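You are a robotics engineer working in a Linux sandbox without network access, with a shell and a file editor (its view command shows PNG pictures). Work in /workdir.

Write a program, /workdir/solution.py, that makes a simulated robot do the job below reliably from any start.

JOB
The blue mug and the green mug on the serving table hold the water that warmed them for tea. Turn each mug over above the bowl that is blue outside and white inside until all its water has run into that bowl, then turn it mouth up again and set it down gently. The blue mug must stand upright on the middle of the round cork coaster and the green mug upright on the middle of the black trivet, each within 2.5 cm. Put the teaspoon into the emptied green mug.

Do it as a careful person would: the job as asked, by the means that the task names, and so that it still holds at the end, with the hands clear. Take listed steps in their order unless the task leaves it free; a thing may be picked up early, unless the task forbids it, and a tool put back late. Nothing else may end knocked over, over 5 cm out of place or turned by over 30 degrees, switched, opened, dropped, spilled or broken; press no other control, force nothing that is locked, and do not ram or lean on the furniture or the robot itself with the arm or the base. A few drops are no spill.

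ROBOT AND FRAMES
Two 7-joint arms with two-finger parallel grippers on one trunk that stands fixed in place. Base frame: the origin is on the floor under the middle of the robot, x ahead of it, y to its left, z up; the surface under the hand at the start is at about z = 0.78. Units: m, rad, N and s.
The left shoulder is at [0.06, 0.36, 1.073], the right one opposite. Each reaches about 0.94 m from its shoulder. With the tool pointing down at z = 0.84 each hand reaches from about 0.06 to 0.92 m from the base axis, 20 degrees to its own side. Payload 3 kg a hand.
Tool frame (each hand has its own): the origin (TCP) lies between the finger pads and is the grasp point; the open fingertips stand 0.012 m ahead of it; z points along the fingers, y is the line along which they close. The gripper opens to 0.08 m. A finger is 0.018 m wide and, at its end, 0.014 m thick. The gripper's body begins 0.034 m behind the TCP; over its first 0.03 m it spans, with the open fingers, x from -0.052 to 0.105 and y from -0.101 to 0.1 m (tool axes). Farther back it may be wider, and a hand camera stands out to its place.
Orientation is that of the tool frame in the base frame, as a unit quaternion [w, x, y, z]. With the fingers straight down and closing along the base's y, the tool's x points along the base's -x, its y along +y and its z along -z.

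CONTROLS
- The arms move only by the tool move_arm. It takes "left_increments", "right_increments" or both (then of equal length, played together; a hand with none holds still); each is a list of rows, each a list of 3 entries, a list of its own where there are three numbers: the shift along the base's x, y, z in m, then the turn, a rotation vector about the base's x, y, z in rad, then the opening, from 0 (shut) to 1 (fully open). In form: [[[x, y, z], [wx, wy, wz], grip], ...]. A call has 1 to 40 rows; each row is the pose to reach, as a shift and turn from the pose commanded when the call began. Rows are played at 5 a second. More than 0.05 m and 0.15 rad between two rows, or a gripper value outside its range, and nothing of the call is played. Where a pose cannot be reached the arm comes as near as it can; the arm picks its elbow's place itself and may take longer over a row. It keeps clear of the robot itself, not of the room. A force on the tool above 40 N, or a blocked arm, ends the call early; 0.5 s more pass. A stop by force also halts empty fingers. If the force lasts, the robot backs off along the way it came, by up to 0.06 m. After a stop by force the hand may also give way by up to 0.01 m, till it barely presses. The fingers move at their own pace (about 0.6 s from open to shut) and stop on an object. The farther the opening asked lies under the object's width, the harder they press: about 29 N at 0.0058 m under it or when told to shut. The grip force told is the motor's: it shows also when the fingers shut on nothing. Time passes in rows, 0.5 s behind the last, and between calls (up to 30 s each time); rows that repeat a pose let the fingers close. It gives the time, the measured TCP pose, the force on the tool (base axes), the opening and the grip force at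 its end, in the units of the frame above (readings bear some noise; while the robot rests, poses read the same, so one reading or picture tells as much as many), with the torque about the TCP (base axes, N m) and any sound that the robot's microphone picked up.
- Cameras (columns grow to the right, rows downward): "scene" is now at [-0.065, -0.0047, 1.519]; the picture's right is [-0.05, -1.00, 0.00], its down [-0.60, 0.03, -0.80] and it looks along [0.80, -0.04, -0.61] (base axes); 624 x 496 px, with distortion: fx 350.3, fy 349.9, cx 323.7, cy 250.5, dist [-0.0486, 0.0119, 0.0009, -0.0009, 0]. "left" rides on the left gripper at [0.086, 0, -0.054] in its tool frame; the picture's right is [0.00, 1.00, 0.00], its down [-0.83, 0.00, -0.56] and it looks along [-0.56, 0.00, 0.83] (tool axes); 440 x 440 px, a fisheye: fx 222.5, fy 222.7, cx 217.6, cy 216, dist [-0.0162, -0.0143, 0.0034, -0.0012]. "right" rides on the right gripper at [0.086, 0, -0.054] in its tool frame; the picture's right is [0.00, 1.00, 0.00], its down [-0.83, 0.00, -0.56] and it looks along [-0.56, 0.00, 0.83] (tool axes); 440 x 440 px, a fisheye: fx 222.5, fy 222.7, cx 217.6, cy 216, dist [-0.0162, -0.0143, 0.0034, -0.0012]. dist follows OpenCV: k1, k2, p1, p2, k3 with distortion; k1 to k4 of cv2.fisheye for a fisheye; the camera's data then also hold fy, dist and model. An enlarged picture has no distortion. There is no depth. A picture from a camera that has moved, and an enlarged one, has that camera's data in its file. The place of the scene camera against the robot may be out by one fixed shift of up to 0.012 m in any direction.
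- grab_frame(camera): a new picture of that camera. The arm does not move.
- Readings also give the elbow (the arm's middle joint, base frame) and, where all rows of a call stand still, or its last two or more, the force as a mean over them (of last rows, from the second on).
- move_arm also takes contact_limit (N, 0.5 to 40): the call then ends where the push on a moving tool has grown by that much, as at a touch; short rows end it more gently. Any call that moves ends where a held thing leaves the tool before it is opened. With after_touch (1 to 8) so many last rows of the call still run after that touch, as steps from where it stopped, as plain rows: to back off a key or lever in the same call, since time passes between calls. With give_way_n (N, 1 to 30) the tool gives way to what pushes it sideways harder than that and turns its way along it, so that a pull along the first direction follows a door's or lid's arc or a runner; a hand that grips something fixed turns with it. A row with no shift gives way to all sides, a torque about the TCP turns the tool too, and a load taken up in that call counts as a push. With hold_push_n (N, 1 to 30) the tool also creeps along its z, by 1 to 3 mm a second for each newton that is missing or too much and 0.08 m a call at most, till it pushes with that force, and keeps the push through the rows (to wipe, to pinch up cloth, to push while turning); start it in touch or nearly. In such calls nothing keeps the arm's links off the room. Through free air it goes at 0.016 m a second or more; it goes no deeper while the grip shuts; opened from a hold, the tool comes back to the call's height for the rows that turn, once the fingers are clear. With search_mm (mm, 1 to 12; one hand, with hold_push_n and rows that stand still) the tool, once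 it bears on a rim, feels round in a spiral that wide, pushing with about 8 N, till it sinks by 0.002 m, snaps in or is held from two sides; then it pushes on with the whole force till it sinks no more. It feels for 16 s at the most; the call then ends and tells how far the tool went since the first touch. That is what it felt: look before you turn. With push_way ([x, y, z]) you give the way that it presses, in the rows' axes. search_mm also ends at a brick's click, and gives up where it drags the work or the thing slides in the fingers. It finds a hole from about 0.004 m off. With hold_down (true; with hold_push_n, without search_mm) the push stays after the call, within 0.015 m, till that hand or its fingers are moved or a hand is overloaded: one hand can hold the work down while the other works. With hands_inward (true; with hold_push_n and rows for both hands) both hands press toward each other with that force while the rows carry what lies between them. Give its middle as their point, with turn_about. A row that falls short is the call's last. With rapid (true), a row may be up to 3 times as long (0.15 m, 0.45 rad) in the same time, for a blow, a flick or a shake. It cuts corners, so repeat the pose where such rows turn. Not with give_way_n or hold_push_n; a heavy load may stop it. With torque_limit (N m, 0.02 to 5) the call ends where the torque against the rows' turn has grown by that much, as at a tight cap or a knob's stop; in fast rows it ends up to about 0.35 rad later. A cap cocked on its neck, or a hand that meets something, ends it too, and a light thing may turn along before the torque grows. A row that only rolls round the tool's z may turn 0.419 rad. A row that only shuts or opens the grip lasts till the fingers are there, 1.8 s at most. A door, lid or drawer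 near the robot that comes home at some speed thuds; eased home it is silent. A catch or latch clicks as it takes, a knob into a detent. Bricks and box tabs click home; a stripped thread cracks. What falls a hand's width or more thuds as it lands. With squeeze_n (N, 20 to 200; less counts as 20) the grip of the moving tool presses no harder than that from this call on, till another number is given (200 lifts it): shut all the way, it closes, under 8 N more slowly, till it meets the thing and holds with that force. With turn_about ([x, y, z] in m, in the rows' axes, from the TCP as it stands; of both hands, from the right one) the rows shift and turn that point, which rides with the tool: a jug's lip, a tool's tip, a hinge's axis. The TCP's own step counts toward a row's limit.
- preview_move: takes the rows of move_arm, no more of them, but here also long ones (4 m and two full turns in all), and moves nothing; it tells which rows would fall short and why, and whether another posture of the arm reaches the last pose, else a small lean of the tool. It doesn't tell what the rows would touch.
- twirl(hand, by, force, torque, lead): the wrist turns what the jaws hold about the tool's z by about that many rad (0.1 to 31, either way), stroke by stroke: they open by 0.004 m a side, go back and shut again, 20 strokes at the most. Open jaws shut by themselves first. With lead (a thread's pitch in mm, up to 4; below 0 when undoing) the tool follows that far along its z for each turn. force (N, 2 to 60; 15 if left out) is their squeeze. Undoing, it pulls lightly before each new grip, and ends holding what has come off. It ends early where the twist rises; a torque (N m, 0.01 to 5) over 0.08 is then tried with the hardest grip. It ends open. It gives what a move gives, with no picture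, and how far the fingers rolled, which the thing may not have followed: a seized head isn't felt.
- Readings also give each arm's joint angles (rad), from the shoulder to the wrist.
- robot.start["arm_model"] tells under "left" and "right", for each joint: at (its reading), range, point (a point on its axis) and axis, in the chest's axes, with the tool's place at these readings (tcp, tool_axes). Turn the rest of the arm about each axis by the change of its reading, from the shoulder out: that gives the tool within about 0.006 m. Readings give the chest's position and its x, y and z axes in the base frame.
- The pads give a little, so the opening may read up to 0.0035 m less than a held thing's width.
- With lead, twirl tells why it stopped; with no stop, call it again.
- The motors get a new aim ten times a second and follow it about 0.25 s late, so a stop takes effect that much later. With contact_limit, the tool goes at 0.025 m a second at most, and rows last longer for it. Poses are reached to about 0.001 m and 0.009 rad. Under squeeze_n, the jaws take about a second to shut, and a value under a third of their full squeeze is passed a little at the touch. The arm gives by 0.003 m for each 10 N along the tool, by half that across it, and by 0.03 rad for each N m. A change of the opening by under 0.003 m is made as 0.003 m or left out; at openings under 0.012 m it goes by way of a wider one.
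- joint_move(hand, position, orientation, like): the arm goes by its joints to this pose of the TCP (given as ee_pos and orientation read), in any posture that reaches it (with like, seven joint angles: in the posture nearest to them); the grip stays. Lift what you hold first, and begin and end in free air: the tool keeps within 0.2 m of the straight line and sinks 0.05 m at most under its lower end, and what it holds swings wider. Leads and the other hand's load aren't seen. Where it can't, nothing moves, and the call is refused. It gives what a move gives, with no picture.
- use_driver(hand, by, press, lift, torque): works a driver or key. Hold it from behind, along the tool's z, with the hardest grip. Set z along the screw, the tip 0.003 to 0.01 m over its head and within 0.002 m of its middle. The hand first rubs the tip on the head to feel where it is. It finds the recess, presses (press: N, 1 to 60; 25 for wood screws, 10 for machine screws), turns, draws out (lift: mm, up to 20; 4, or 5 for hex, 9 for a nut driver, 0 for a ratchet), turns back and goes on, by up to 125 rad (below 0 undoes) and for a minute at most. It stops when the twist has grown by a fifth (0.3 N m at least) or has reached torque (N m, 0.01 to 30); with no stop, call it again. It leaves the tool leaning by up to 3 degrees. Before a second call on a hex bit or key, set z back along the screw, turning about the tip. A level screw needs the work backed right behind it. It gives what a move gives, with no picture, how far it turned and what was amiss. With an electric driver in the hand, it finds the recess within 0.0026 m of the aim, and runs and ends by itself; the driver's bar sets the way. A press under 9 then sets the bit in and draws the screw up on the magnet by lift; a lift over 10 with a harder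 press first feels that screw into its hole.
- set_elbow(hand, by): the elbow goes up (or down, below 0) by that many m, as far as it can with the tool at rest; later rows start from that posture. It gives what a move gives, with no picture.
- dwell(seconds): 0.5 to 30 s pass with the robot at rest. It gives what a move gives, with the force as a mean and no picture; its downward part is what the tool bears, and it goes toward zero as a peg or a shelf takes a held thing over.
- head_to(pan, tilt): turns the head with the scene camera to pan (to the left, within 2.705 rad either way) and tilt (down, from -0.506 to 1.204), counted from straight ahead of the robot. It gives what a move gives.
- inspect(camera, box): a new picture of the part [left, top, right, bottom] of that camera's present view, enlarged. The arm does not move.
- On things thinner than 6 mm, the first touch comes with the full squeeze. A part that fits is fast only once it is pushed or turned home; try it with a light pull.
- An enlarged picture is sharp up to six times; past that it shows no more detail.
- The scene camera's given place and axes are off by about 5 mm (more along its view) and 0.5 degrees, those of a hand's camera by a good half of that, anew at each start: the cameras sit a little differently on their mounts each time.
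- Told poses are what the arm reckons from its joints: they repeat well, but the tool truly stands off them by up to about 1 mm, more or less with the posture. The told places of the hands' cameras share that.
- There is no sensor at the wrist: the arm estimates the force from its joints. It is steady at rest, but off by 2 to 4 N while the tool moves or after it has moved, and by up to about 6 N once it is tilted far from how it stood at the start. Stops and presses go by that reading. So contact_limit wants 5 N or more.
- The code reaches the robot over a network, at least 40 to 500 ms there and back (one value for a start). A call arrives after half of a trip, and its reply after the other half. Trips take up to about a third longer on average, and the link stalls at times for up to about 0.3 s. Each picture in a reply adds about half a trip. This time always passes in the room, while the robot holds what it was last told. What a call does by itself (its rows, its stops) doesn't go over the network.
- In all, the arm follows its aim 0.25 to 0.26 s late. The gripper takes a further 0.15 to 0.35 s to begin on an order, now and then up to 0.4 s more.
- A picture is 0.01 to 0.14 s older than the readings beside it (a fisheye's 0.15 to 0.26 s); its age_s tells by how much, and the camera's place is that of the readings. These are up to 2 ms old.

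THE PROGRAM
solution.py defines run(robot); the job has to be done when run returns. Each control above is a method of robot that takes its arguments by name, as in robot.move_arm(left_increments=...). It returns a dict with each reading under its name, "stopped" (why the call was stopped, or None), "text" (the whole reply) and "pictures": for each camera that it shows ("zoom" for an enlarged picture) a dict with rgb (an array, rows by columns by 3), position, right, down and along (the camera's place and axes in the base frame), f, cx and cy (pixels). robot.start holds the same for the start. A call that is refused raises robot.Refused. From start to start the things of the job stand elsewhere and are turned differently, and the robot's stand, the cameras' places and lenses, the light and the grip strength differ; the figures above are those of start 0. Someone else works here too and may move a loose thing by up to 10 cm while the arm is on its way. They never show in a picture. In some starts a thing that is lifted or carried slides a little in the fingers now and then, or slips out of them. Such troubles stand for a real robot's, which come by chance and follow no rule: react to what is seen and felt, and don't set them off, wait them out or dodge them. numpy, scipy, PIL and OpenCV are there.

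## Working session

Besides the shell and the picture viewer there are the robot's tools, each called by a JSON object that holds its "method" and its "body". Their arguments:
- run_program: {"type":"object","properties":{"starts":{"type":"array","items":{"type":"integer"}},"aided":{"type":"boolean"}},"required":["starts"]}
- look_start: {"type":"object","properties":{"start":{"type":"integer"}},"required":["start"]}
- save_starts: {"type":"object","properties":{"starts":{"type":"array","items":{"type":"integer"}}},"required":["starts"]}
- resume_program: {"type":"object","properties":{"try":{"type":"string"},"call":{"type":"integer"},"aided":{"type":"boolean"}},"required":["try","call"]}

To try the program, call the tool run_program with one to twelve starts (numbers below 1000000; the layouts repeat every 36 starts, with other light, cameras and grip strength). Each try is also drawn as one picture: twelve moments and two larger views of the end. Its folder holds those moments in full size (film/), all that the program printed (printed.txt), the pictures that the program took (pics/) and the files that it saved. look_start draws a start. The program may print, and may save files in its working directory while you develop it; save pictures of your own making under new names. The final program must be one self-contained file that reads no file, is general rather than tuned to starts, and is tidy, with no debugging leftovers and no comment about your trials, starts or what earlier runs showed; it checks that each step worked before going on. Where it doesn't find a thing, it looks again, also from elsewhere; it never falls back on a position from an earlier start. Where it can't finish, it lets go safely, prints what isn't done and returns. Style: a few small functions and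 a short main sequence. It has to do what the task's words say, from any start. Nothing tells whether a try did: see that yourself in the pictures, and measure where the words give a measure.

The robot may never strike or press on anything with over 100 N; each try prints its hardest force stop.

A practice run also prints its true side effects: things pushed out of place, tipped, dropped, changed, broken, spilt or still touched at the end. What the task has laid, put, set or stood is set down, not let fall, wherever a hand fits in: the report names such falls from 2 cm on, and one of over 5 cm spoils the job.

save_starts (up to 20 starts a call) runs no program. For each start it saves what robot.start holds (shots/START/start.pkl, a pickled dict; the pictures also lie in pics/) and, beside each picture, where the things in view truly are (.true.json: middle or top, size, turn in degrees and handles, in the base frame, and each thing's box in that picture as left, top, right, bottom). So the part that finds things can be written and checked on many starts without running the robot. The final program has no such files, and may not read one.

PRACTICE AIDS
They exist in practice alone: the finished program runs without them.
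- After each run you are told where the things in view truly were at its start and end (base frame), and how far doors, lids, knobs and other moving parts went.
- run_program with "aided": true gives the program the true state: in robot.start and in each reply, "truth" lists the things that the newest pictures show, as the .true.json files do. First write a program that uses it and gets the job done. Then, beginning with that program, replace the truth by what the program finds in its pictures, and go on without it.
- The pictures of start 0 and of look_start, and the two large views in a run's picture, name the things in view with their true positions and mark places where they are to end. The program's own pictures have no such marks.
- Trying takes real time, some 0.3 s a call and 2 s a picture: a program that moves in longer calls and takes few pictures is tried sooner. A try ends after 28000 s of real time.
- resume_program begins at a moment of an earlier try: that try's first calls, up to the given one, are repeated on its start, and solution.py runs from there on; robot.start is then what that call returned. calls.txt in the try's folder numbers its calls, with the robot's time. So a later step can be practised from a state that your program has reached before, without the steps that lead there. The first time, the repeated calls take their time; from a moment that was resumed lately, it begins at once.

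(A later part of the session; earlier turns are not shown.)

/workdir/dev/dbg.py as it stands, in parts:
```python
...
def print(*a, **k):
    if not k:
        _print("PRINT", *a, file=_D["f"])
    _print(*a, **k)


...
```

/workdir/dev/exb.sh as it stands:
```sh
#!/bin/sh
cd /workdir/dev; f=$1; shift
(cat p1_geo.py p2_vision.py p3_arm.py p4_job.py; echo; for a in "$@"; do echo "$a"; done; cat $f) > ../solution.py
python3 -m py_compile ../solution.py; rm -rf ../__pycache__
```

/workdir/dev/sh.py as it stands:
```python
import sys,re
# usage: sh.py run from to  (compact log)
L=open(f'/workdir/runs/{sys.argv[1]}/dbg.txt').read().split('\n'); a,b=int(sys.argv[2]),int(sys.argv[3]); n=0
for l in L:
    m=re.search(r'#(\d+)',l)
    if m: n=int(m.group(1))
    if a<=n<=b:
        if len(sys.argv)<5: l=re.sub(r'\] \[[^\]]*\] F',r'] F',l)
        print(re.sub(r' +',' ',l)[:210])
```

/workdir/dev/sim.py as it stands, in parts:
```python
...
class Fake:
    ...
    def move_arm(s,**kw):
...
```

{"method": "run_program", "body": {"starts": [41,29,2,13,24,23,11,5], "aided": true}}

```text
start 41: the program ran to its end; ended at 547 s after 229 calls; force stops 0; side effects: none; picture: runs/042_start41/film.png
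truly, at the start (base frame, m): mug middle [0.955, 0.405, 0.827], turned 180.0 degrees; slop bowl middle [0.694, 0.195, 0.814], turned -113.0 degrees; coaster top [0.719, 0.41, 0.786], turned -166.0 degrees; mug middle [0.629, -0.132, 0.827], turned 180.0 degrees; trivet top [0.646, -0.401, 0.798], turned 39.0 degrees; teaspoon middle [0.712, 0.035, 0.787], turned 0.0 degrees; coaster middle [0.719, 0.41, 0.783], turned -166.0 degrees; trivet middle [0.646, -0.401, 0.789], turned 39.0 degrees
truly, at the end (base frame, m): mug middle [0.704, 0.397, 0.833], turned -142.0 degrees; slop bowl middle [0.694, 0.195, 0.814], turned -113.0 degrees; coaster top [0.72, 0.41, 0.786], turned -166.0 degrees; mug middle [0.629, -0.401, 0.845], turned 177.0 degrees; trivet top [0.646, -0.401, 0.798], turned 39.0 degrees; teaspoon middle [0.645, -0.382, 0.868], turned -88.0 degrees; trivet middle [0.646, -0.401, 0.789], turned 39.0 degrees; coaster middle [0.72, 0.41, 0.783], turned -166.0 degrees; sponge middle [0.875, -0.65, 0.796]
truly, parts that move: kettle lid turns from 0 (shut) to 82 (open) degrees: -0 at the start, -0 to -0 on the way, -0 at the end; kettle switch turns from 0 (shut) to 14 (open) degrees: 0 at the start, 0 to 0 on the way, 0 at the end; left serving table drawer slides from 0 (shut) to 340 (open) mm: 0 at the start, 0 to 0 on the way, 0 at the end; middle serving table drawer slides from 0 (shut) to 340 (open) mm: 0 at the start, 0 to 0 on the way, 0 at the end
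Trying to empty the green mug and stand it on the trivet: the green mug has slipped out of the fingers.
Trying to put the teaspoon into the green mug: the fingers missed the teaspoon.
Trying to put the teaspoon into the green mug: the fingers missed the teaspoon.
Trying to put the teaspoon into the green mug: the fingers missed the teaspoon.
Done.

start 29: the program ran to its end; ended at 464 s after 184 calls; force stops 0; side effects: none; picture: runs/042_start29/film.png
truly, at the start (base frame, m): mug middle [0.966, 0.423, 0.827], turned 180.0 degrees; slop bowl middle [0.872, 0.173, 0.814], turned 141.0 degrees; coaster top [0.685, 0.464, 0.786], turned -165.0 degrees; mug middle [0.765, -0.108, 0.827], turned 180.0 degrees; trivet top [0.703, -0.448, 0.798], turned 77.0 degrees; teaspoon middle [0.642, 0.09, 0.787], turned 126.0 degrees
truly, at the end (base frame, m): mug middle [0.666, 0.463, 0.833], turned 177.0 degrees; slop bowl middle [0.872, 0.173, 0.814], turned 141.0 degrees; coaster top [0.685, 0.464, 0.786], turned -165.0 degrees; mug middle [0.683, -0.45, 0.845], turned -180.0 degrees; trivet top [0.703, -0.448, 0.798], turned 77.0 degrees; teaspoon middle [0.695, -0.428, 0.869], turned -77.0 degrees; coaster middle [0.685, 0.464, 0.783], turned -165.0 degrees; trivet middle [0.703, -0.448, 0.789], turned 77.0 degrees; sponge middle [0.925, -0.6, 0.796]
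truly, parts that move: kettle switch turns from 0 (shut) to 14 (open) degrees: 0 at the start, 0 to 0 on the way, 0 at the end; kettle lid turns from 0 (shut) to 82 (open) degrees: -0 at the start, -0 to -0 on the way, -0 at the end; left serving table drawer slides from 0 (shut) to 340 (open) mm: 0 at the start, 0 to 0 on the way, 0 at the end; middle serving table drawer slides from 0 (shut) to 340 (open) mm: 0 at the start, 0 to 0 on the way, 0 at the end
Trying to empty the green mug and stand it on the trivet: the green mug is not where the hand was going.
Done.

start 2: the program ran to its end; ended at 381 s after 156 calls; force stops 0; side effects: none; picture: runs/042_start2/film.png
truly, at the start (base frame, m): mug middle [0.788, 0.176, 0.827], turned 180.0 degrees; slop bowl middle [0.901, -0.116, 0.814], turned -92.0 degrees; coaster top [0.66, 0.198, 0.786], turned 176.0 degrees; mug middle [0.665, -0.276, 0.827], turned 180.0 degrees; trivet top [0.676, -0.521, 0.798], turned -176.0 degrees; teaspoon middle [0.649, -0.152, 0.787], turned -100.0 degrees; coaster middle [0.66, 0.198, 0.783], turned 176.0 degrees
truly, at the end (base frame, m): mug middle [0.646, 0.186, 0.833], turned -138.0 degrees; slop bowl middle [0.901, -0.116, 0.814], turned -92.0 degrees; coaster top [0.66, 0.198, 0.786], turned 176.0 degrees; mug middle [0.655, -0.52, 0.845], turned 174.0 degrees; trivet top [0.676, -0.521, 0.798], turned -176.0 degrees; teaspoon middle [0.672, -0.503, 0.867], turned -88.0 degrees; trivet middle [0.676, -0.521, 0.789], turned -176.0 degrees; sponge middle [0.925, -0.7, 0.796]
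truly, parts that move: left serving table drawer slides from 0 (shut) to 340 (open) mm: 0 at the start, 0 to 0 on the way, 0 at the end; kettle switch turns from 0 (shut) to 14 (open) degrees: 0 at the start, 0 to 0 on the way, 0 at the end; kettle lid turns from 0 (shut) to 82 (open) degrees: -0 at the start, -0 to -0 on the way, -0 at the end; middle serving table drawer slides from 0 (shut) to 340 (open) mm: 0 at the start, 0 to 0 on the way, 0 at the end
Done.

start 13: the program ran to its end; ended at 383 s after 153 calls; force stops 0; side effects: none; picture: runs/042_start13/film.png
truly, at the start (base frame, m): mug middle [0.858, 0.387, 0.827], turned 180.0 degrees; slop bowl middle [0.951, 0.069, 0.814], turned -16.0 degrees; coaster top [0.781, 0.26, 0.786], turned 10.0 degrees; mug middle [0.732, -0.15, 0.827], turned 180.0 degrees; trivet top [0.741, -0.306, 0.798], turned 0.0 degrees; teaspoon middle [0.703, 0.009, 0.787], turned 100.0 degrees; coaster middle [0.781, 0.26, 0.783], turned 10.0 degrees; trivet middle [0.741, -0.306, 0.789], turned 0.0 degrees
truly, at the end (base frame, m): mug middle [0.762, 0.261, 0.833], turned 180.0 degrees; slop bowl middle [0.951, 0.069, 0.814], turned -16.0 degrees; coaster top [0.781, 0.26, 0.786], turned 10.0 degrees; mug middle [0.722, -0.305, 0.845], turned 179.0 degrees; trivet top [0.741, -0.306, 0.798], turned 0.0 degrees; teaspoon middle [0.753, -0.317, 0.867], turned 133.0 degrees; trivet middle [0.741, -0.306, 0.789], turned 0.0 degrees
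truly, parts that move: kettle switch turns from 0 (shut) to 14 (open) degrees: 0 at the start, 0 to 0 on the way, 0 at the end; left serving table drawer slides from 0 (shut) to 340 (open) mm: 0 at the start, 0 to 0 on the way, 0 at the end; kettle lid turns from 0 (shut) to 82 (open) degrees: -0 at the start, -0 to -0 on the way, -0 at the end; middle serving table drawer slides from 0 (shut) to 340 (open) mm: 0 at the start, 0 to 0 on the way, 0 at the end
Done.

start 24: the program ran to its end; ended at 572 s after 199 calls; force stops 0; side effects: none; picture: runs/042_start24/film.png
truly, at the start (base frame, m): mug middle [0.956, 0.342, 0.827], turned 180.0 degrees; slop bowl middle [0.917, 0.108, 0.814], turned -179.0 degrees; coaster top [0.749, 0.406, 0.786], turned -19.0 degrees; mug middle [0.775, -0.156, 0.827], turned 180.0 degrees; trivet top [0.68, -0.346, 0.798], turned 107.0 degrees; teaspoon middle [0.875, -0.038, 0.787], turned -154.0 degrees; trivet middle [0.68, -0.346, 0.789], turned 107.0 degrees
truly, at the end (base frame, m): mug middle [0.73, 0.41, 0.833], turned 178.0 degrees; slop bowl middle [0.917, 0.108, 0.814], turned -179.0 degrees; coaster top [0.749, 0.406, 0.786], turned -19.0 degrees; mug middle [0.664, -0.343, 0.845], turned 178.0 degrees; trivet top [0.68, -0.346, 0.798], turned 107.0 degrees; teaspoon middle [0.678, -0.323, 0.869], turned -80.0 degrees; coaster middle [0.749, 0.406, 0.783], turned -19.0 degrees; trivet middle [0.68, -0.346, 0.789], turned 107.0 degrees; sponge middle [0.925, -0.65, 0.796]
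truly, parts that move: kettle switch turns from 0 (shut) to 14 (open) degrees: 0 at the start, 0 to 0 on the way, 0 at the end; kettle lid turns from 0 (shut) to 82 (open) degrees: -0 at the start, -0 to -0 on the way, -0 at the end; left serving table drawer slides from 0 (shut) to 340 (open) mm: 0 at the start, 0 to 0 on the way, 0 at the end; middle serving table drawer slides from 0 (shut) to 340 (open) mm: 0 at the start, 0 to 0 on the way, 0 at the end
Done.

start 23: the program ran to its end; ended at 604 s after 242 calls; force stops 0; side effects: none; picture: runs/042_start23/film.png
truly, at the start (base frame, m): mug middle [0.876, 0.395, 0.827], turned 180.0 degrees; slop bowl middle [0.916, 0.067, 0.814], turned -109.0 degrees; coaster top [0.65, 0.288, 0.786], turned -166.0 degrees; mug middle [0.746, -0.221, 0.827], turned 180.0 degrees; trivet top [0.692, -0.406, 0.798], turned 158.0 degrees; teaspoon middle [0.726, -0.125, 0.787], turned 173.0 degrees; coaster middle [0.65, 0.288, 0.783], turned -166.0 degrees; trivet middle [0.692, -0.406, 0.789], turned 158.0 degrees
truly, at the end (base frame, m): mug middle [0.632, 0.287, 0.833], turned -180.0 degrees; slop bowl middle [0.916, 0.067, 0.814], turned -109.0 degrees; coaster top [0.65, 0.288, 0.786], turned -166.0 degrees; mug middle [0.672, -0.403, 0.845], turned -180.0 degrees; teaspoon middle [0.683, -0.374, 0.874], turned -91.0 degrees; trivet middle [0.692, -0.406, 0.789], turned 158.0 degrees; coaster middle [0.65, 0.288, 0.783], turned -166.0 degrees; sponge middle [0.925, -0.65, 0.796]
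truly, parts that move: kettle switch turns from 0 (shut) to 14 (open) degrees: 0 at the start, 0 to 0 on the way, 0 at the end; kettle lid turns from 0 (shut) to 82 (open) degrees: -0 at the start, -0 to -0 on the way, -0 at the end; left serving table drawer slides from 0 (shut) to 340 (open) mm: 0 at the start, 0 to 0 on the way, 0 at the end; middle serving table drawer slides from 0 (shut) to 340 (open) mm: 0 at the start, 0 to 0 on the way, 0 at the end
Trying to empty the green mug and stand it on the trivet: the green mug has slipped out of the fingers.
Trying to empty the green mug and stand it on the trivet: the green mug has slipped out of the fingers.
Trying to put the teaspoon into the green mug: the teaspoon has slipped out of the fingers.
Done.

start 11: the program ran to its end; ended at 362 s after 150 calls; force stops 0; side effects: none; picture: runs/042_start11/film.png
truly, at the start (base frame, m): mug middle [0.921, 0.131, 0.827], turned 180.0 degrees; slop bowl middle [0.75, 0.205, 0.814], turned -23.0 degrees; coaster top [0.736, 0.4, 0.786], turned -88.0 degrees; mug middle [0.681, -0.176, 0.827], turned 180.0 degrees; trivet top [0.643, -0.429, 0.798], turned 175.0 degrees; teaspoon middle [0.758, 0.036, 0.787], turned 4.0 degrees
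truly, at the end (base frame, m): mug middle [0.719, 0.401, 0.833], turned 179.0 degrees; slop bowl middle [0.75, 0.205, 0.814], turned -23.0 degrees; coaster top [0.736, 0.4, 0.786], turned -88.0 degrees; mug middle [0.625, -0.43, 0.845], turned 180.0 degrees; trivet top [0.643, -0.429, 0.798], turned 175.0 degrees; teaspoon middle [0.64, -0.412, 0.867], turned -81.0 degrees; trivet middle [0.643, -0.429, 0.789], turned 175.0 degrees; coaster middle [0.736, 0.4, 0.783], turned -88.0 degrees; sponge middle [0.875, -0.65, 0.796]
truly, parts that move: left serving table drawer slides from 0 (shut) to 340 (open) mm: 0 at the start, 0 to 0 on the way, 0 at the end; kettle switch turns from 0 (shut) to 14 (open) degrees: 0 at the start, 0 to 0 on the way, 0 at the end; kettle lid turns from 0 (shut) to 82 (open) degrees: -0 at the start, -0 to -0 on the way, -0 at the end; middle serving table drawer slides from 0 (shut) to 340 (open) mm: 0 at the start, 0 to 0 on the way, 0 at the end
Done.

start 5: the program ran to its end; ended at 660 s after 226 calls; force stops 0; side effects: none; picture: runs/042_start5/film.png
truly, at the start (base frame, m): mug middle [0.955, 0.405, 0.827], turned 180.0 degrees; slop bowl middle [0.694, 0.195, 0.814], turned -113.0 degrees; coaster top [0.719, 0.41, 0.786], turned -166.0 degrees; mug middle [0.629, -0.132, 0.827], turned 180.0 degrees; trivet top [0.646, -0.401, 0.798], turned 39.0 degrees; teaspoon middle [0.712, 0.035, 0.787], turned 0.0 degrees; trivet middle [0.646, -0.401, 0.789], turned 39.0 degrees; tea bag middle [0.834, -0.234, 0.784]; tea bag middle [0.833, -0.172, 0.784]
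truly, at the end (base frame, m): mug middle [0.701, 0.395, 0.833], turned -134.0 degrees; slop bowl middle [0.694, 0.195, 0.814], turned -113.0 degrees; coaster top [0.719, 0.41, 0.786], turned -166.0 degrees; mug middle [0.626, -0.4, 0.845], turned 179.0 degrees; trivet top [0.646, -0.401, 0.798], turned 39.0 degrees; teaspoon middle [0.639, -0.382, 0.867], turned -86.0 degrees; trivet middle [0.646, -0.401, 0.789], turned 39.0 degrees; coaster middle [0.719, 0.41, 0.783], turned -166.0 degrees; sponge middle [0.875, -0.65, 0.796]
truly, parts that move: kettle lid turns from 0 (shut) to 82 (open) degrees: -0 at the start, -0 to -0 on the way, -0 at the end; kettle switch turns from 0 (shut) to 14 (open) degrees: 0 at the start, 0 to 0 on the way, 0 at the end; left serving table drawer slides from 0 (shut) to 340 (open) mm: 0 at the start, 0 to 0 on the way, 0 at the end; middle serving table drawer slides from 0 (shut) to 340 (open) mm: 0 at the start, 0 to 0 on the way, 0 at the end
Trying to put the teaspoon into the green mug: the fingers missed the teaspoon.
Trying to put the teaspoon into the green mug: the fingers missed the teaspoon.
Trying to put the teaspoon into the green mug: the fingers missed the teaspoon.
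Trying to put the teaspoon into the green mug: the fingers missed the teaspoon.
Done.
```

```bash
cd /workdir; python3 dev/sh.py 042_start5 120 230 | grep -v "find \(coaster\|trivet\|bowl\|green mug\|blue mug\) \|joint [lr]" | grep -v "find teaspoon 0.[0-6]" | cut -c1-150 | head -90; grep -B3 "slipped" runs/042_start{41,23}/dbg.txt | sed 's/\] \[[^]]*\] F/] F/' | tr -s ' ' | cut -c1-200
```

```text
 #123 385s move_ r 9 [0.603 0.015 0.899] F [0.4 2.6 1.5] op 0.08 0.0 
 #124 387s move_ r 4 [0.603 0.015 0.899] F [0.4 2.7 1.5] op 0.044 0.0 
 #125 find teaspoon 0.96 [0.714 0.036 0.78 ] h 0 err [ 2. 1. -7.] yaw 0.0 tilt 0 z [0.78, 0.794]
 look teaspoon off 0.0 heading 0.0
 #126 391s move_ r 7 [0.655 0.03 0.827] F [-1.8 3.5 0.5] op 0.044 0.1 
 #127 find teaspoon 0.93 [0.714 0.034 0.78 ] h 0 err [ 2. -1. -7.] yaw 0.0 tilt 0 z [0.78, 0.794]
 look teaspoon off 2.0 heading 0.0
 #128 396s move_ r 13 [0.679 0.034 0.796] F [-1.5 3.5 0. ] op 0.044 0.0 
 #129 399s move_ r 4 [0.679 0.034 0.796] F [-0.2 3.7 1.9] op 0.0018 28.8 
PRINT Trying to put the teaspoon into the green mug: the fingers missed the teaspoon.
 #130 401s move_ r 4 [0.679 0.034 0.796] F [-0.5 3. 0.9] op 0.0158 0.2 
 #131 403s move_ r 8 [0.644 0.023 0.844] F [-0.2 3.1 0.8] op 0.0158 0.1 
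 #132 406s move_ r 10 [0.643 0.023 1.08 ] F [0.1 3.4 0.6] op 0.0158 0.0 
 #138 find teaspoon 0.97 [0.714 0.034 0.78 ] h -4 err [ 2. 1. -7.] yaw -5.0 tilt 13 z [0.777, 0.798]
 #138 find teaspoon 0.96 [0.714 0.034 0.78 ] h -4 err [ 2. 1. -7.] yaw -5.0 tilt 13 z [0.777, 0.798]
SURVEY unseen ['coaster'] ['blue mug 1', 'green mug 0']
 plan room 0.23 cost 0.31 [ 0.056 -0.035 0.892 -1. 0.308 -0.743 0.249]
 #143 440s move_ r 9 [0.6 0.017 0.897] F [-0.1 3.3 0.3] op 0.0158 0.2 
 #144 442s move_ r 4 [0.6 0.017 0.897] F [0. 3.4 0.3] op 0.0438 0.0 
 #145 find teaspoon 0.96 [0.714 0.034 0.78 ] h -4 err [ 2. 1. -7.] yaw -5.0 tilt 13 z [0.777, 0.798]
 look teaspoon off 0.0 heading -4.0
 #146 446s move_ r 8 [0.655 0.031 0.827] F [-1.6 3.4 2.2] op 0.0438 0.1 
 #147 find teaspoon 0.93 [0.716 0.032 0.78 ] h -4 err [ 4. -1. -7.] yaw -5.0 tilt 13 z [0.777, 0.798]
 look teaspoon off 2.8 heading -4.0
 #148 452s move_ r 14 [0.681 0.034 0.796] F [-1.8 3.3 1.3] op 0.0438 0.2 
 #149 454s move_ r 4 [0.681 0.034 0.796] F [-0.5 2.9 1.8] op 0.0019 29.0 
PRINT Trying to put the teaspoon into the green mug: the fingers missed the teaspoon.
 #150 456s move_ r 4 [0.682 0.034 0.797] F [-0.8 3.1 1.4] op 0.0158 0.1 
 #151 459s move_ r 8 [0.644 0.025 0.842] F [-0.8 3. -1.1] op 0.0158 0.1 
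 #152 462s move_ r 10 [0.644 0.025 1.081] F [ 0.8 2.4 -1.3] op 0.0158 0.1 
 #158 find teaspoon 0.96 [0.716 0.032 0.78 ] h -8 err [ 3. 2. -7.] yaw -6.0 tilt 0 z [0.78, 0.794]
 #158 find teaspoon 0.96 [0.714 0.032 0.78 ] h -8 err [ 1. 2. -7.] yaw -6.0 tilt 0 z [0.78, 0.794]
SURVEY unseen ['coaster'] ['blue mug 1', 'green mug 0']
 plan room 0.20 cost 0.35 [ 0.013 -0.035 0.842 -0.112 0.343 -0.707 0.201]
 #163 496s move_ r 9 [0.597 0.019 0.893] F [0.9 2.7 2. ] op 0.0158 0.0 
 #164 498s move_ r 4 [0.597 0.02 0.893] F [-0.2 1.6 1. ] op 0.0438 0.0 
 #165 find teaspoon 0.96 [0.718 0.03 0.78 ] h -8 err [ 5. 0. -7.] yaw -6.0 tilt 0 z [0.78, 0.794]
 look teaspoon off 2.8 heading -8.0
 #166 502s move_ r 8 [0.657 0.029 0.826] F [-2. 2.6 1.4] op 0.0438 0.0 
 #167 find teaspoon 0.91 [0.716 0.03 0.78 ] h -8 err [ 3. 0. -7.] yaw -6.0 tilt 0 z [0.78, 0.794]
 look teaspoon off 2.0 heading -8.0
 #168 507s move_ r 13 [0.682 0.035 0.796] F [-0.5 2. 0.3] op 0.0438 0.1 
 #169 510s move_ r 4 [0.682 0.035 0.796] F [0.4 2.2 0.7] op 0.0019 29.3 
PRINT Trying to put the teaspoon into the green mug: the fingers missed the teaspoon.
 #170 512s move_ r 4 [0.682 0.035 0.796] F [0.5 2.4 0.4] op 0.0158 0.1 
 #171 515s move_ r 8 [0.643 0.027 0.84 ] F [ 0.4 1.8 -0.7] op 0.0158 0.1 
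 #172 518s move_ r 10 [0.642 0.027 1.08 ] F [-1. 3.3 -0.2] op 0.0158 0.1 
 #178 find teaspoon 0.96 [0.716 0.03 0.78 ] h -8 err [ 1. 1. -7.] yaw -8.0 tilt 18 z [0.776, 0.799]
 #178 find teaspoon 0.95 [0.716 0.03 0.78 ] h -8 err [ 1. 1. -7.] yaw -8.0 tilt 18 z [0.776, 0.799]
SURVEY unseen ['coaster'] ['blue mug 1', 'green mug 0']
 plan room 0.21 cost 0.35 [ 0.001 -0.035 0.87 -0.865 0.35 -0.499 0.263]
 #183 551s move_ r 9 [0.599 0.017 0.895] F [-1.4 3.6 0.8] op 0.0158 0.1 
 #184 553s move_ r 4 [0.599 0.017 0.895] F [-1.2 3.5 0.7] op 0.0438 0.0 
 #185 find teaspoon 0.96 [0.72 0.028 0.78 ] h -8 err [ 5. -1. -7.] yaw -8.0 tilt 18 z [0.776, 0.799]
 look teaspoon off 4.5 heading -8.0
 #186 557s move_ r 8 [0.66 0.027 0.827] F [0.4 3.9 0.9] op 0.0438 0.1 
 #187 find teaspoon 0.92 [0.718 0.028 0.78 ] h -8 err [ 3. -1. -7.] yaw -8.0 tilt 18 z [0.776, 0.799]
 look teaspoon off 2.0 heading -8.0
 #188 562s move_ r 13 [0.683 0.034 0.796] F [-0.6 2.4 0.8] op 0.0438 0.1 
 #189 565s move_ r 4 [0.683 0.034 0.796] F [0.4 3.4 2.3] op 0.0018 29.2 
PRINT Trying to put the teaspoon into the green mug: the fingers missed the teaspoon.
 #190 567s move_ r 4 [0.683 0.034 0.796] F [0.1 3.6 0.9] op 0.0157 0.1 
 #191 569s move_ r 8 [0.646 0.024 0.841] F [ 0.4 3.3 -1. ] op 0.0157 0.0 
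 #192 572s move_ r 10 [0.646 0.025 1.08 ] F [-0.6 3.6 -0.5] op 0.0157 0.0 
 #198 find teaspoon 0.94 [0.714 0.056 0.78 ] h 28 err [ 2. 3. -7.] yaw 31.0 tilt 13 z [0.777, 0.798]
 #198 find teaspoon 0.94 [0.712 0.054 0.78 ] h 28 err [ 0. 1. -7.] yaw 31.0 tilt 13 z [0.777, 0.798]
SURVEY unseen ['coaster'] ['blue mug 1', 'green mug 0']
 plan room 0.34 cost 0.06 [ 0.016 -0.035 1.073 -0.638 0.022 -1.432 0.279]
 #203 604s move_ r 8 [0.629 0.01 0.91 ] F [-0.2 2.1 1.7] op 0.0157 0.0 
 #204 606s move_ r 4 [0.629 0.009 0.91 ] F [0.6 1.6 1.6] op 0.0437 0.0 
 #205 find teaspoon 0.92 [0.714 0.054 0.78 ] h 32 err [ 2. 1. -7.] yaw 31.0 tilt 13 z [0.777, 0.798]
 look teaspoon off 5.8 heading 32.0
 #206 610s move_ r 7 [0.668 0.025 0.831] F [-1.6 3. 1.9] op 0.0437 0.1 
 #207 find teaspoon 0.82 [0.716 0.054 0.78 ] h 32 err [ 4. 1. -7.] yaw 31.0 tilt 13 z [0.777, 0.798]
 look teaspoon off 2.0 heading 32.0
 #208 616s move_ r 14 [0.686 0.035 0.796] F [-1.8 2.3 0.7] op 0.0437 0.0 
 #209 618s move_ r 4 [0.687 0.035 0.796] F [-1. 1.3 2.1] op 0.0064 29.2 
 #210 622s move_ r 15 [0.687 0.035 0.946] F [-1.2 3.4 -0.2] op 0.0064 28.5 
 plan room 0.40 cost 0.00 [ 0.007 -1.461 0.251]
 #211 629s move_ r 20 [ 0.773 -0.331 1.014] F [ 0.5 1.5 -0.2] op 0.0064 29.1 
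 #212 held teaspoon tcp [-34.808 -0. 15.841] dip 61.5 tilt 0 h -83 err [ 1. -4.5 0.1] yaw -86.0 tilt 13 z [0.995, 1.016]
 look green mug off 2.9 heading 0.0
 #213 634s move_ r 14 [ 0.643 -0.396 1.035] F [-1.7 4.3 -0.1] op 0.0064 28.9 
 #214 640s move_ r 22 [ 0.643 -0.397 0.915] F [-2.3 3.3 1.9] op 0.0064 29.3 
 #215 642s move_ r 4 [ 0.643 -0.397 0.915] F [-2.2 3. 1.5] op 0.0203 0.1 
 #216 645s move_ r 8 [ 0.647 -0.441 0.956] F [-2. 4.5 0. ] op 0.0203 0.0 
 #217 648s move_ r 7 [ 0.647 -0.44 1.08 ] F [-3.7 4.1 -0.8] op 0.0203 0.0 
 changed 0.018
SURVEY unseen ['coaster', 'teaspoon'] ['blue mug 1', 'green mug 0']
PRINT Done.
runs/042_start41/dbg.txt- #84 231s move_ r 3 [ 0.646 -0.132 0.855] F [-1.9 -1.9 0.1] op 0.08 0.0 
runs/042_start41/dbg.txt- #85 232s move_ r 4 [ 0.646 -0.132 0.855] F [-2.1 -1.7 0.4] op 0.0787 44.0 
runs/042_start41/dbg.txt- #86 234s move_ r 12 [ 0.647 -0.132 0.925] F [-1.4 -1.1 -0.9] op 0.0101 0.0 STOP stopped in row 8 (right hand): the held thing left the tool; the commanded pose is now the mea
runs/042_start41/dbg.txt:PRINT Trying to empty the green mug and stand it on the trivet: the green mug has slipped out of the fingers.
--
runs/042_start23/dbg.txt- #95 254s move_ l 3 [0.677 0.094 0.862] F [-2.2 -1.5 0.7] op 0.08 0.0 
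runs/042_start23/dbg.txt- #96 256s move_ l 4 [0.678 0.094 0.862] F [-2.6 -0.4 0.1] op 0.0775 28.0 
runs/042_start23/dbg.txt- #97 258s move_ l 12 [0.678 0.094 0.943] F [-1.4 -0.8 0.2] op 0.029 0.1 STOP stopped in row 9 (left hand): the held thing left the tool; the commanded pose is now the measured
runs/042_start23/dbg.txt:PRINT Trying to empty the green mug and stand it on the trivet: the green mug has slipped out of the fingers.
--
runs/042_start23/dbg.txt- #154 413s move_ r 3 [0.677 0.099 0.855] F [-1.3 -1.1 0.3] op 0.08 0.1 
runs/042_start23/dbg.txt- #155 415s move_ r 4 [0.677 0.098 0.855] F [-1.4 0. 0.4] op 0.0774 27.5 
runs/042_start23/dbg.txt- #156 417s move_ r 12 [0.677 0.098 0.912] F [-0.9 0.4 0.6] op 0.0088 0.1 STOP stopped in row 7 (right hand): the held thing left the tool; the commanded pose is now the measur
runs/042_start23/dbg.txt:PRINT Trying to empty the green mug and stand it on the trivet: the green mug has slipped out of the fingers.
--
runs/042_start23/dbg.txt- #203 521s move_ r 14 [ 0.758 -0.128 0.794] F [0.1 0.1 1.6] op 0.044 0.1 
runs/042_start23/dbg.txt- #204 523s move_ r 4 [ 0.759 -0.128 0.794] F [0.2 0.2 1.7] op 0.0072 28.2 
runs/042_start23/dbg.txt- #205 526s move_ r 15 [ 0.759 -0.128 0.898] F [ 0.3 -0.7 0.2] op 0.0 20.4 STOP stopped in row 11 (right hand): the held thing left the tool; the commanded pose is now the meas
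runs/042_start23/dbg.txt:PRINT Trying to put the teaspoon into the green mug: the teaspoon has slipped out of the fingers.
```

```bash
cd /workdir/dev; grep -B1 "missed" ../runs/042_start41/dbg.txt | sed 's/\] \[[^]]*\] F/] F/' | tr -s ' ' | cut -c1-120; cat > ex12.py <<'EOF'


def run(robot):
    def rep(r):
        print(r["right_ee_pos"], r["right_opening"], r["right_gripper_force"], [t for t in r["truth"] if t["name"] == "teaspoon"], r["stopped"])
    robot.grab_frame(camera="right")
    rep(robot.move_arm(right_increments=[[[0, 0, .01 * k], [0, 0, 0], 0] for k in range(1, 13)]))
    robot.grab_frame(camera="right")
    robot.inspect(camera="right", box=[140, 130, 300, 330])
    rep(robot.move_arm(right_increments=[[[0, 0, 0], [0, .06 * k, 0], 0] for k in range(1, 13)]))
    robot.inspect(camera="right", box=[140, 130, 300, 330])
EOF
sh exb.sh ex12.py
```

```text
 #152 381s move_ r 4 [0.682 0.035 0.795] F [-0.6 -0.7 2.4] op 0.0017 44.0 
PRINT Trying to put the teaspoon into the green mug: the fingers missed the teaspoon.
--
 #172 425s move_ r 4 [0.681 0.032 0.796] F [-0.4 -1. 1.2] op 0.0017 43.4 
PRINT Trying to put the teaspoon into the green mug: the fingers missed the teaspoon.
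--
 #192 469s move_ r 4 [0.684 0.03 0.798] F [-2.7 -0.3 5. ] op 0.0015 44.3 
PRINT Trying to put the teaspoon into the green mug: the fingers missed the teaspoon.
```

{"method": "resume_program", "body": {"try": "042_start5", "call": 129, "aided": true}}

```text
start 5: the program ran to its end; ended at 409 s after 6 calls; force stops 0; side effects: teaspoon is still touched; picture: runs/043_start5/film.png
truly, at the start (base frame, m): mug middle [0.955, 0.405, 0.827], turned 180.0 degrees; slop bowl middle [0.694, 0.195, 0.814], turned -113.0 degrees; coaster top [0.719, 0.41, 0.786], turned -166.0 degrees; mug middle [0.629, -0.132, 0.827], turned 180.0 degrees; trivet top [0.646, -0.401, 0.798], turned 39.0 degrees; teaspoon middle [0.712, 0.035, 0.787], turned 0.0 degrees; trivet middle [0.646, -0.401, 0.789], turned 39.0 degrees; tea bag middle [0.834, -0.234, 0.784]; tea bag middle [0.833, -0.172, 0.784]
truly, at the end (base frame, m): mug middle [0.701, 0.395, 0.833], turned -134.0 degrees; slop bowl middle [0.694, 0.195, 0.814], turned -113.0 degrees; coaster top [0.719, 0.41, 0.786], turned -166.0 degrees; mug middle [0.626, -0.4, 0.845], turned 179.0 degrees; trivet top [0.646, -0.401, 0.798], turned 39.0 degrees; teaspoon middle [0.701, 0.04, 0.89], turned 7.0 degrees; tea bag middle [0.833, -0.172, 0.784]; left serving table drawer middle [0.764, 0.146, 0.662], slid to 0.0 (shut 0.0, open 0.34); tea bag middle [0.834, -0.234, 0.784]; sugar bowl lid middle [1.02, 0.035, 0.856], turned -90.0 degrees; tumbler middle [0.91, -0.205, 0.826], turned -90.0 degrees; sugar bowl middle [1.02, 0.035, 0.812], turned -90.0 degrees; coaster middle [0.719, 0.41, 0.783], turned -166.0 degrees; tumbler middle [1.03, -0.16, 0.826], turned -90.0 degrees; kettle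 switch middle [1.024, 0.252, 0.818], turned to 0.0 degrees (shut 0.0, open 14.0)
truly, parts that move: kettle lid turns from 0 (shut) to 82 (open) degrees: -0 at the start, -0 to -0 on the way, -0 at the end; kettle switch turns from 0 (shut) to 14 (open) degrees: 0 at the start, 0 to 0 on the way, 0 at the end; left serving table drawer slides from 0 (shut) to 340 (open) mm: 0 at the start, 0 to 0 on the way, 0 at the end; middle serving table drawer slides from 0 (shut) to 340 (open) mm: 0 at the start, 0 to 0 on the way, 0 at the end
[0.679, 0.0332, 0.9159] 0.0018 28.9 [{'name': 'teaspoon', 'centre': [0.712, 0.039, 0.911], 'size': [0.14, 0.029, 0.014], 'yaw': 6.0, 'tilt': 86, 'foot_top_z': [0.889, 0.932], 'handles': [[0.693, 0.037, 0.909]]}] None
[0.6787, 0.0343, 0.9154] 0.0018 29.1 [{'name': 'teaspoon', 'centre': [0.7, 0.04, 0.89], 'size': [0.14, 0.029, 0.014], 'yaw': 7.0, 'tilt': 84, 'foot_top_z': [0.837, 0.942], 'handles': [[0.685, 0.038, 0.901]]}] None
```

```bash
cd /workdir; ls; ls dev; cat dev/build.sh; cat dev/p3_arm.py
```

```text
dev
pics
runs
shots
solution.py
start0
bak
bak2
build.sh
c1.py
c2.py
c3.py
c4.py
c5.py
c6.py
c7.py
c8.py
c9.py
ck.py
ck2.py
ck3.py
close.pkl
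cork.pkl
ct.py
cv1.py
d1.py
dbg.py
e1.py
e2.py
e3.py
e4.py
e5.py
e6.py
ed.py
ev.py
ex1.py
ex10.py
ex11.py
ex12.py
ex2.py
ex3.py
ex4.py
ex5.py
ex6.py
ex6r.py
ex7.py
ex8.py
ex9.py
exb.sh
finds.pkl
ft.py
held.pkl
held_new.py
hn.py
hr.sh
ht.py
ht2.py
hv.png
hv.py
hv2.py
k1.py
k2.py
k3.py
k4.py
k5.py
k6.py
k7.py
kin.py
layouts.pkl
lib0.py
m0.png
m1.png
m2.png
m3.png
mkclose.py
mkfind.py
mkset.py
mont.py
mp.py
mv.py
o1
o2
p1_geo.py
p2_vision.py
p3_arm.py
p4_job.py
p4_old.py
padref.npy
pic.py
r2.py
rect.py
s2.py
s3.py
s4.py
sc.py
sh.py
sim.py
simall.sh
simall.txt
st.py
sv.py
sx.py
t
t1.py
t2.py
t5.py
truth.py
v.png
vis.py
vm.py
vt.py
wl.py
wr.py
wr2.py
#!/bin/sh
cd /workdir/dev
cat p1_geo.py p2_vision.py p3_arm.py p4_job.py > ../solution.py
if [ "$1" = dbg ]; then cat dbg.py >> ../solution.py; fi
python3 -m py_compile ../solution.py; rm -rf ../__pycache__
# ---------------------------------------------------------------- the arms

def from_axes(at, axes):
    pose = frame(at)
    pose[:3, :3] = np.transpose(axes)
    return pose


def clearance(centres, radii, crockery):
    """The least gap between balls and upright cylinders (x, y, radius, top)."""
    x, y, z = np.moveaxis(centres[..., None], -2, 0)
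    out, up = np.hypot(x - crockery[:, 0], y - crockery[:, 1]) - crockery[:, 2], z - crockery[:, 3]
    gaps = np.where((out > 0) & (up > 0), np.hypot(out, up), np.maximum(out, up))
    return (gaps.min(-1) - radii).min(-1)


class Model:
    """An arm's joints, for trying out whole batches of paths before one of them is driven."""

    def __init__(self, start, side):
        told = start["arm_model"][side]
        chest = from_axes(start["chest position"], start["chest axes"])
        self.zero, self.tool = np.array(told["at"]), chest @ from_axes(told["tcp"], told["tool_axes"])
        self.points, self.axes = carry(chest, told["point"]), np.array(told["axis"]) @ chest[:3, :3].T
        self.shoulder = self.points[0]
        self.low, self.high = np.transpose(told["range"])
        self.low[3] = STRAIGHT_ELBOW
        self.twists = np.zeros((7, 4, 4))
        self.twists[:, :3, :3] = np.cross(np.eye(3), self.axes[:, None])
        self.twists[:, :3, 3] = np.cross(self.points, self.axes)

    def forward(self, joints):
        """The tool's pose, a point and the axis of each joint, and how each joint moves the tool."""
        links = [np.broadcast_to(np.eye(4), (len(joints), 4, 4))]
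        for twist, angle in zip(self.twists, (joints - self.zero).T[..., None, None]):
            links.append(links[-1] @ (np.eye(4) + np.sin(angle) * twist + (1 - np.cos(angle)) * (twist @ twist)))
        turns = np.stack(links[1:], 1)
        points = np.einsum("njab,jb->nja", turns[..., :3, :3], self.points) + place(turns)
        axes = np.einsum("njab,jb->nja", turns[..., :3, :3], self.axes)
        tool = links[-1] @ self.tool
        return tool, points, axes, np.concatenate([np.cross(axes, place(tool)[:, None] - points), 0.3 * axes], 2)

    def toward(self, joints, goals):
        """One least-motion step of the joints toward the goals."""
        tool, _, _, rates = self.forward(joints)
        shift, turn = difference(tool, goals)
        errors = np.concatenate([shift, 0.3 * turn], 1)[..., None]
        step = (rates @ np.linalg.solve(np.swapaxes(rates, 1, 2) @ rates + 1e-4 * np.eye(6), errors))[..., 0]
        return joints + step / np.maximum(1, np.abs(step).max(1, keepdims=True) / 0.5)

    def reach(self, joints, goals):
        """Postures near these that reach the goals, as far as there are any."""
        for _ in range(20):
            joints = np.clip(self.toward(joints, goals), self.low + 0.2, self.high - 0.2)
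        return self.toward(joints, goals)

    def swivel(self, joints, goals, by):
        """The postures with the elbow swung on by a little, the tool staying at the goals."""
        rates = self.forward(joints)[3]
        slack = np.stack([(-1) ** i * np.linalg.det(np.delete(rates, i, 1)) for i in range(7)], 1)
        return self.toward(joints + slack * (by / (norm(slack, axis=1) + 1e-12))[:, None], goals)

    def room(self, joints, goals, crockery):
        """How far postures are from trouble: in rad from a joint's limit, in dm from a thing."""
        tool, points, axes, rates = self.forward(joints)
        shift, turn = difference(tool, goals)
        agility = np.abs(np.linalg.eigvalsh(np.swapaxes(rates, 1, 2) @ rates)[:, 0]) ** 0.5
        elbow, wrist = points[:, 3], points[:, 5]
        arm = np.stack([wrist + 0.06 * axes[:, 5], wrist - 0.06 * axes[:, 5], 0.6 * wrist + 0.4 * elbow], 1)
        return np.min([np.minimum(joints - self.low, self.high - joints).min(1),
                       5 * agility - 0.08,
                       1 - 200 * norm(shift, axis=1) - 50 * norm(turn, axis=1),
                       10 * clearance(carry(goals, HAND[:, :3]), HAND[:, 3], crockery) + 0.1,
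                       10 * clearance(arm, 0.065, crockery),
                       5 * (elbow[:, 1] * np.sign(self.shoulder[1]) - 0.18)], 0)

    def follow(self, joints, paths, swivels, crockery):
        """The least room along each path; the elbow swivels where a path repeats a pose.

        Where there is no room, the value lies the farther below zero the sooner the path fails.
        """
        joints = np.array(np.broadcast_to(joints, (len(paths), 7)))
        room = self.room(joints, paths[:, 0], crockery)
        for leg in range(1, paths.shape[1]):
            alive = room > 0
            room[~alive] -= 0.1
            if not alive.any():
                continue
            start, end = paths[alive, leg - 1], paths[alive, leg]
            pause = np.array_equal(start, end)
            count = 6 if pause else int(strides(start, end, 0.04, 0.15).max()) + 1
            for part in np.linspace(0, 1, count + 1)[1:]:
                goals, before = blend(start, end, part), joints[alive]
                after = self.swivel(before, goals, swivels[alive] / count) if pause else self.toward(before, goals)
                joints[alive] = after = self.toward(after, goals)
                whirl = np.abs(after - before).max(1)
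                room[alive] = np.min([room[alive], self.room(after, goals, crockery), 0.65 - whirl], 0)
        return room


def search(rate, ranges):
    """Ever finer random search for values with ample room and little cost; it starts over while room is scant.

    rate takes a row of trial values for each range, and gives their rooms and costs.
    """
    (low, high), count = np.transpose(ranges), 40 * len(ranges)
    best, most = None, 0.08
    for _ in range(3):
        values = spread(6 * count, *ranges)
        for scatter in (0.15, 0.1, 0.07, 0.05, 0.03, 0.02, 0):
            room, cost = rate(values.T)
            order = np.argsort(np.where(room > 0, cost - 0.3 * np.log(np.clip(room, 1e-6, 0.35)), 9 - room))
            leaders = values[order[:count // 10]]
            offspring = RANDOM.normal(RANDOM.choice(leaders, count), scatter * (high - low))
            values = np.r_[leaders, np.clip(offspring, low, high)]
        if room[order[0]] > most:
            best, most = leaders[0], room[order[0]]
        if most > 0.15:
            break
    if best is None:
        raise OutOfReach("the arm has no room for that")
    return best


class Arm:
    """An arm of the robot with its latest readings."""

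    def __init__(self, robot, side):
        self.robot, self.side, self.model = robot, side, Model(robot.start, side)
        self.outward = np.sign(self.model.shoulder[1])
        self.reading, self.grip, self.load = robot.start, 1, None
        self.mount_error = find_mount_error(View(robot.start["pictures"][side]), self.pose)

    def read(self, name):
        return np.array(self.reading[f"{self.side}_{name}"])

    @property
    def pose(self):
        return frame(self.read("ee_pos"), Rotation.from_quat(np.roll(self.read("orientation"), -1)).as_rotvec())

    def bearing(self, pose):
        """The heading from the shoulder to a pose."""
        way = place(pose) - self.model.shoulder
        return np.arctan2(way[..., 1], way[..., 0])

    def view(self):
        """What the hand's camera sees, less the fingers."""
        view = View(self.robot.grab_frame(camera=self.side)["pictures"][self.side], self.pose[:3, :3] @ self.mount_error)
        for side in (-1, 1):
            view.hide(carry(self.pose, (FINGER_OUTLINE + (0, self.read("opening") / 2, 0)) * (1, side, 1)))
        return view

    def overview(self):
        """A view of the arm's side of the table from above."""
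        self.swing(aim((0.6, 0.22 * self.outward, HIGH), 0, 0.7), PARKED)
        view = self.view()
        self.park()
        return view

    def choose(self, options, ranges, crockery):
        """The values for which options gives the best path from here; the elbow is set for it."""
        joints = self.read("joint angles")[None]
        here = self.model.forward(joints)[0]

        def rate(values):
            paths, cost = options(*values[1:])
            room = self.model.follow(joints, chain(here, here, paths), values[0], crockery)
            return room, cost + 0.05 * np.abs(values[0])

        swivel, *values = search(rate, (SWIVEL, *ranges))
        hops = round(abs(swivel) / 0.3)
        for _ in range(hops):
            joints = self.model.swivel(joints, here, swivel / hops)
            self.swing(here[0], joints[0])
        return values

    def enter(self, options, ranges, crockery):
        """Like choose, but in any posture: the arm takes it high up and goes to the start of the path."""

        def rate(values):
            paths, cost = options(*values[8:])
            above = overhead(paths[:, :1])
            room = self.model.follow(self.model.reach(values[:7].T, above[:, 0]), chain(above, paths), values[7], crockery)
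            return room, cost + 0.05 * np.abs(values[7])

        values = search(rate, (*POSTURES, SWIVEL, *ranges))
        start = options(*values[8:])[0][:1]
        self.rise()
        self.swing(overhead(start)[0], self.model.reach(values[None, :7], overhead(start))[0])
        self.move(start)
        return values[8:]

    def proceed(self, options, ranges, crockery):
        """Go to the start of the best path: in the present posture if that has room, else in another."""
        try:
            values = self.choose(options, ranges, crockery)
        except OutOfReach:
            return self.enter(options, ranges, crockery)
        self.move(options(*values)[0][:1])
        return values

    def rise(self):
        if place(self.pose)[2] < HIGH - 0.02:
            self.move([overhead(self.pose)], strict=False)

    def swing(self, pose, posture):
        """Go to a pose by the joints. The robot does not always find a way at the first asking."""
        goal = {"position": place(pose).tolist(), "like": list(map(float, posture)),
                "orientation": np.roll(Rotation.from_matrix(pose[:3, :3]).as_quat(), 1).tolist()}
        for _ in range(4):
            with suppress(self.robot.Refused):
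                self.reading = self.robot.joint_move(hand=self.side, **goal)
                return
        raise Trouble(f"the {self.side} arm finds no way to its next posture")

    def park(self):
        pose = aim((0.6, 0.6 * self.outward, HIGH), 0, 0.6)
        if apart(self.pose, pose) > 0.02:
            self.rise()
            self.swing(pose, PARKED)

    def play(self, shifts, turns, **options):
        rows = [[shift.tolist(), turn.tolist(), self.grip] for shift, turn in zip(shifts, turns)]
        self.reading = self.robot.move_arm(**{f"{self.side}_increments": rows}, **options)

    def fingers(self, grip):
        self.grip = grip
        self.play(np.zeros((4, 3)), np.zeros((4, 3)))

    def move(self, path, speed=1.0, touch=None, strict=True):
        """Drive through the poses of a path. With touch (N), tell whether a touch ended it."""
        poses = paced(np.concatenate([[self.pose], path]), speed)
        for batch in np.array_split(poses, (len(poses) + 39) // 40):
            self.play(*difference(self.pose, batch), **({"contact_limit": touch} if touch else {}))
            if self.load and (self.read("opening") < 0.002 or "left the tool" in str(self.reading["stopped"])):
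                name, self.load = self.load.name, None
                raise Trouble(f"the {name} has slipped out of the fingers")
            if self.reading["stopped"]:
                if touch or not strict:
                    return True
                raise Trouble(f"the {self.side} arm was stopped: {self.reading['stopped']}")
            if strict and strides(self.pose, batch[-1], 0.012, 0.08) > 1:
                raise Trouble(f"the {self.side} arm falls short")
        return False

    def creep(self, pose):
        """Go slowly to a pose that lies close to a thing."""
        self.move([pose], 0.12, touch=8)
        if norm(place(self.pose) - place(pose)) > 0.003:
            raise Trouble(f"the {self.side} hand met something on its way")
```

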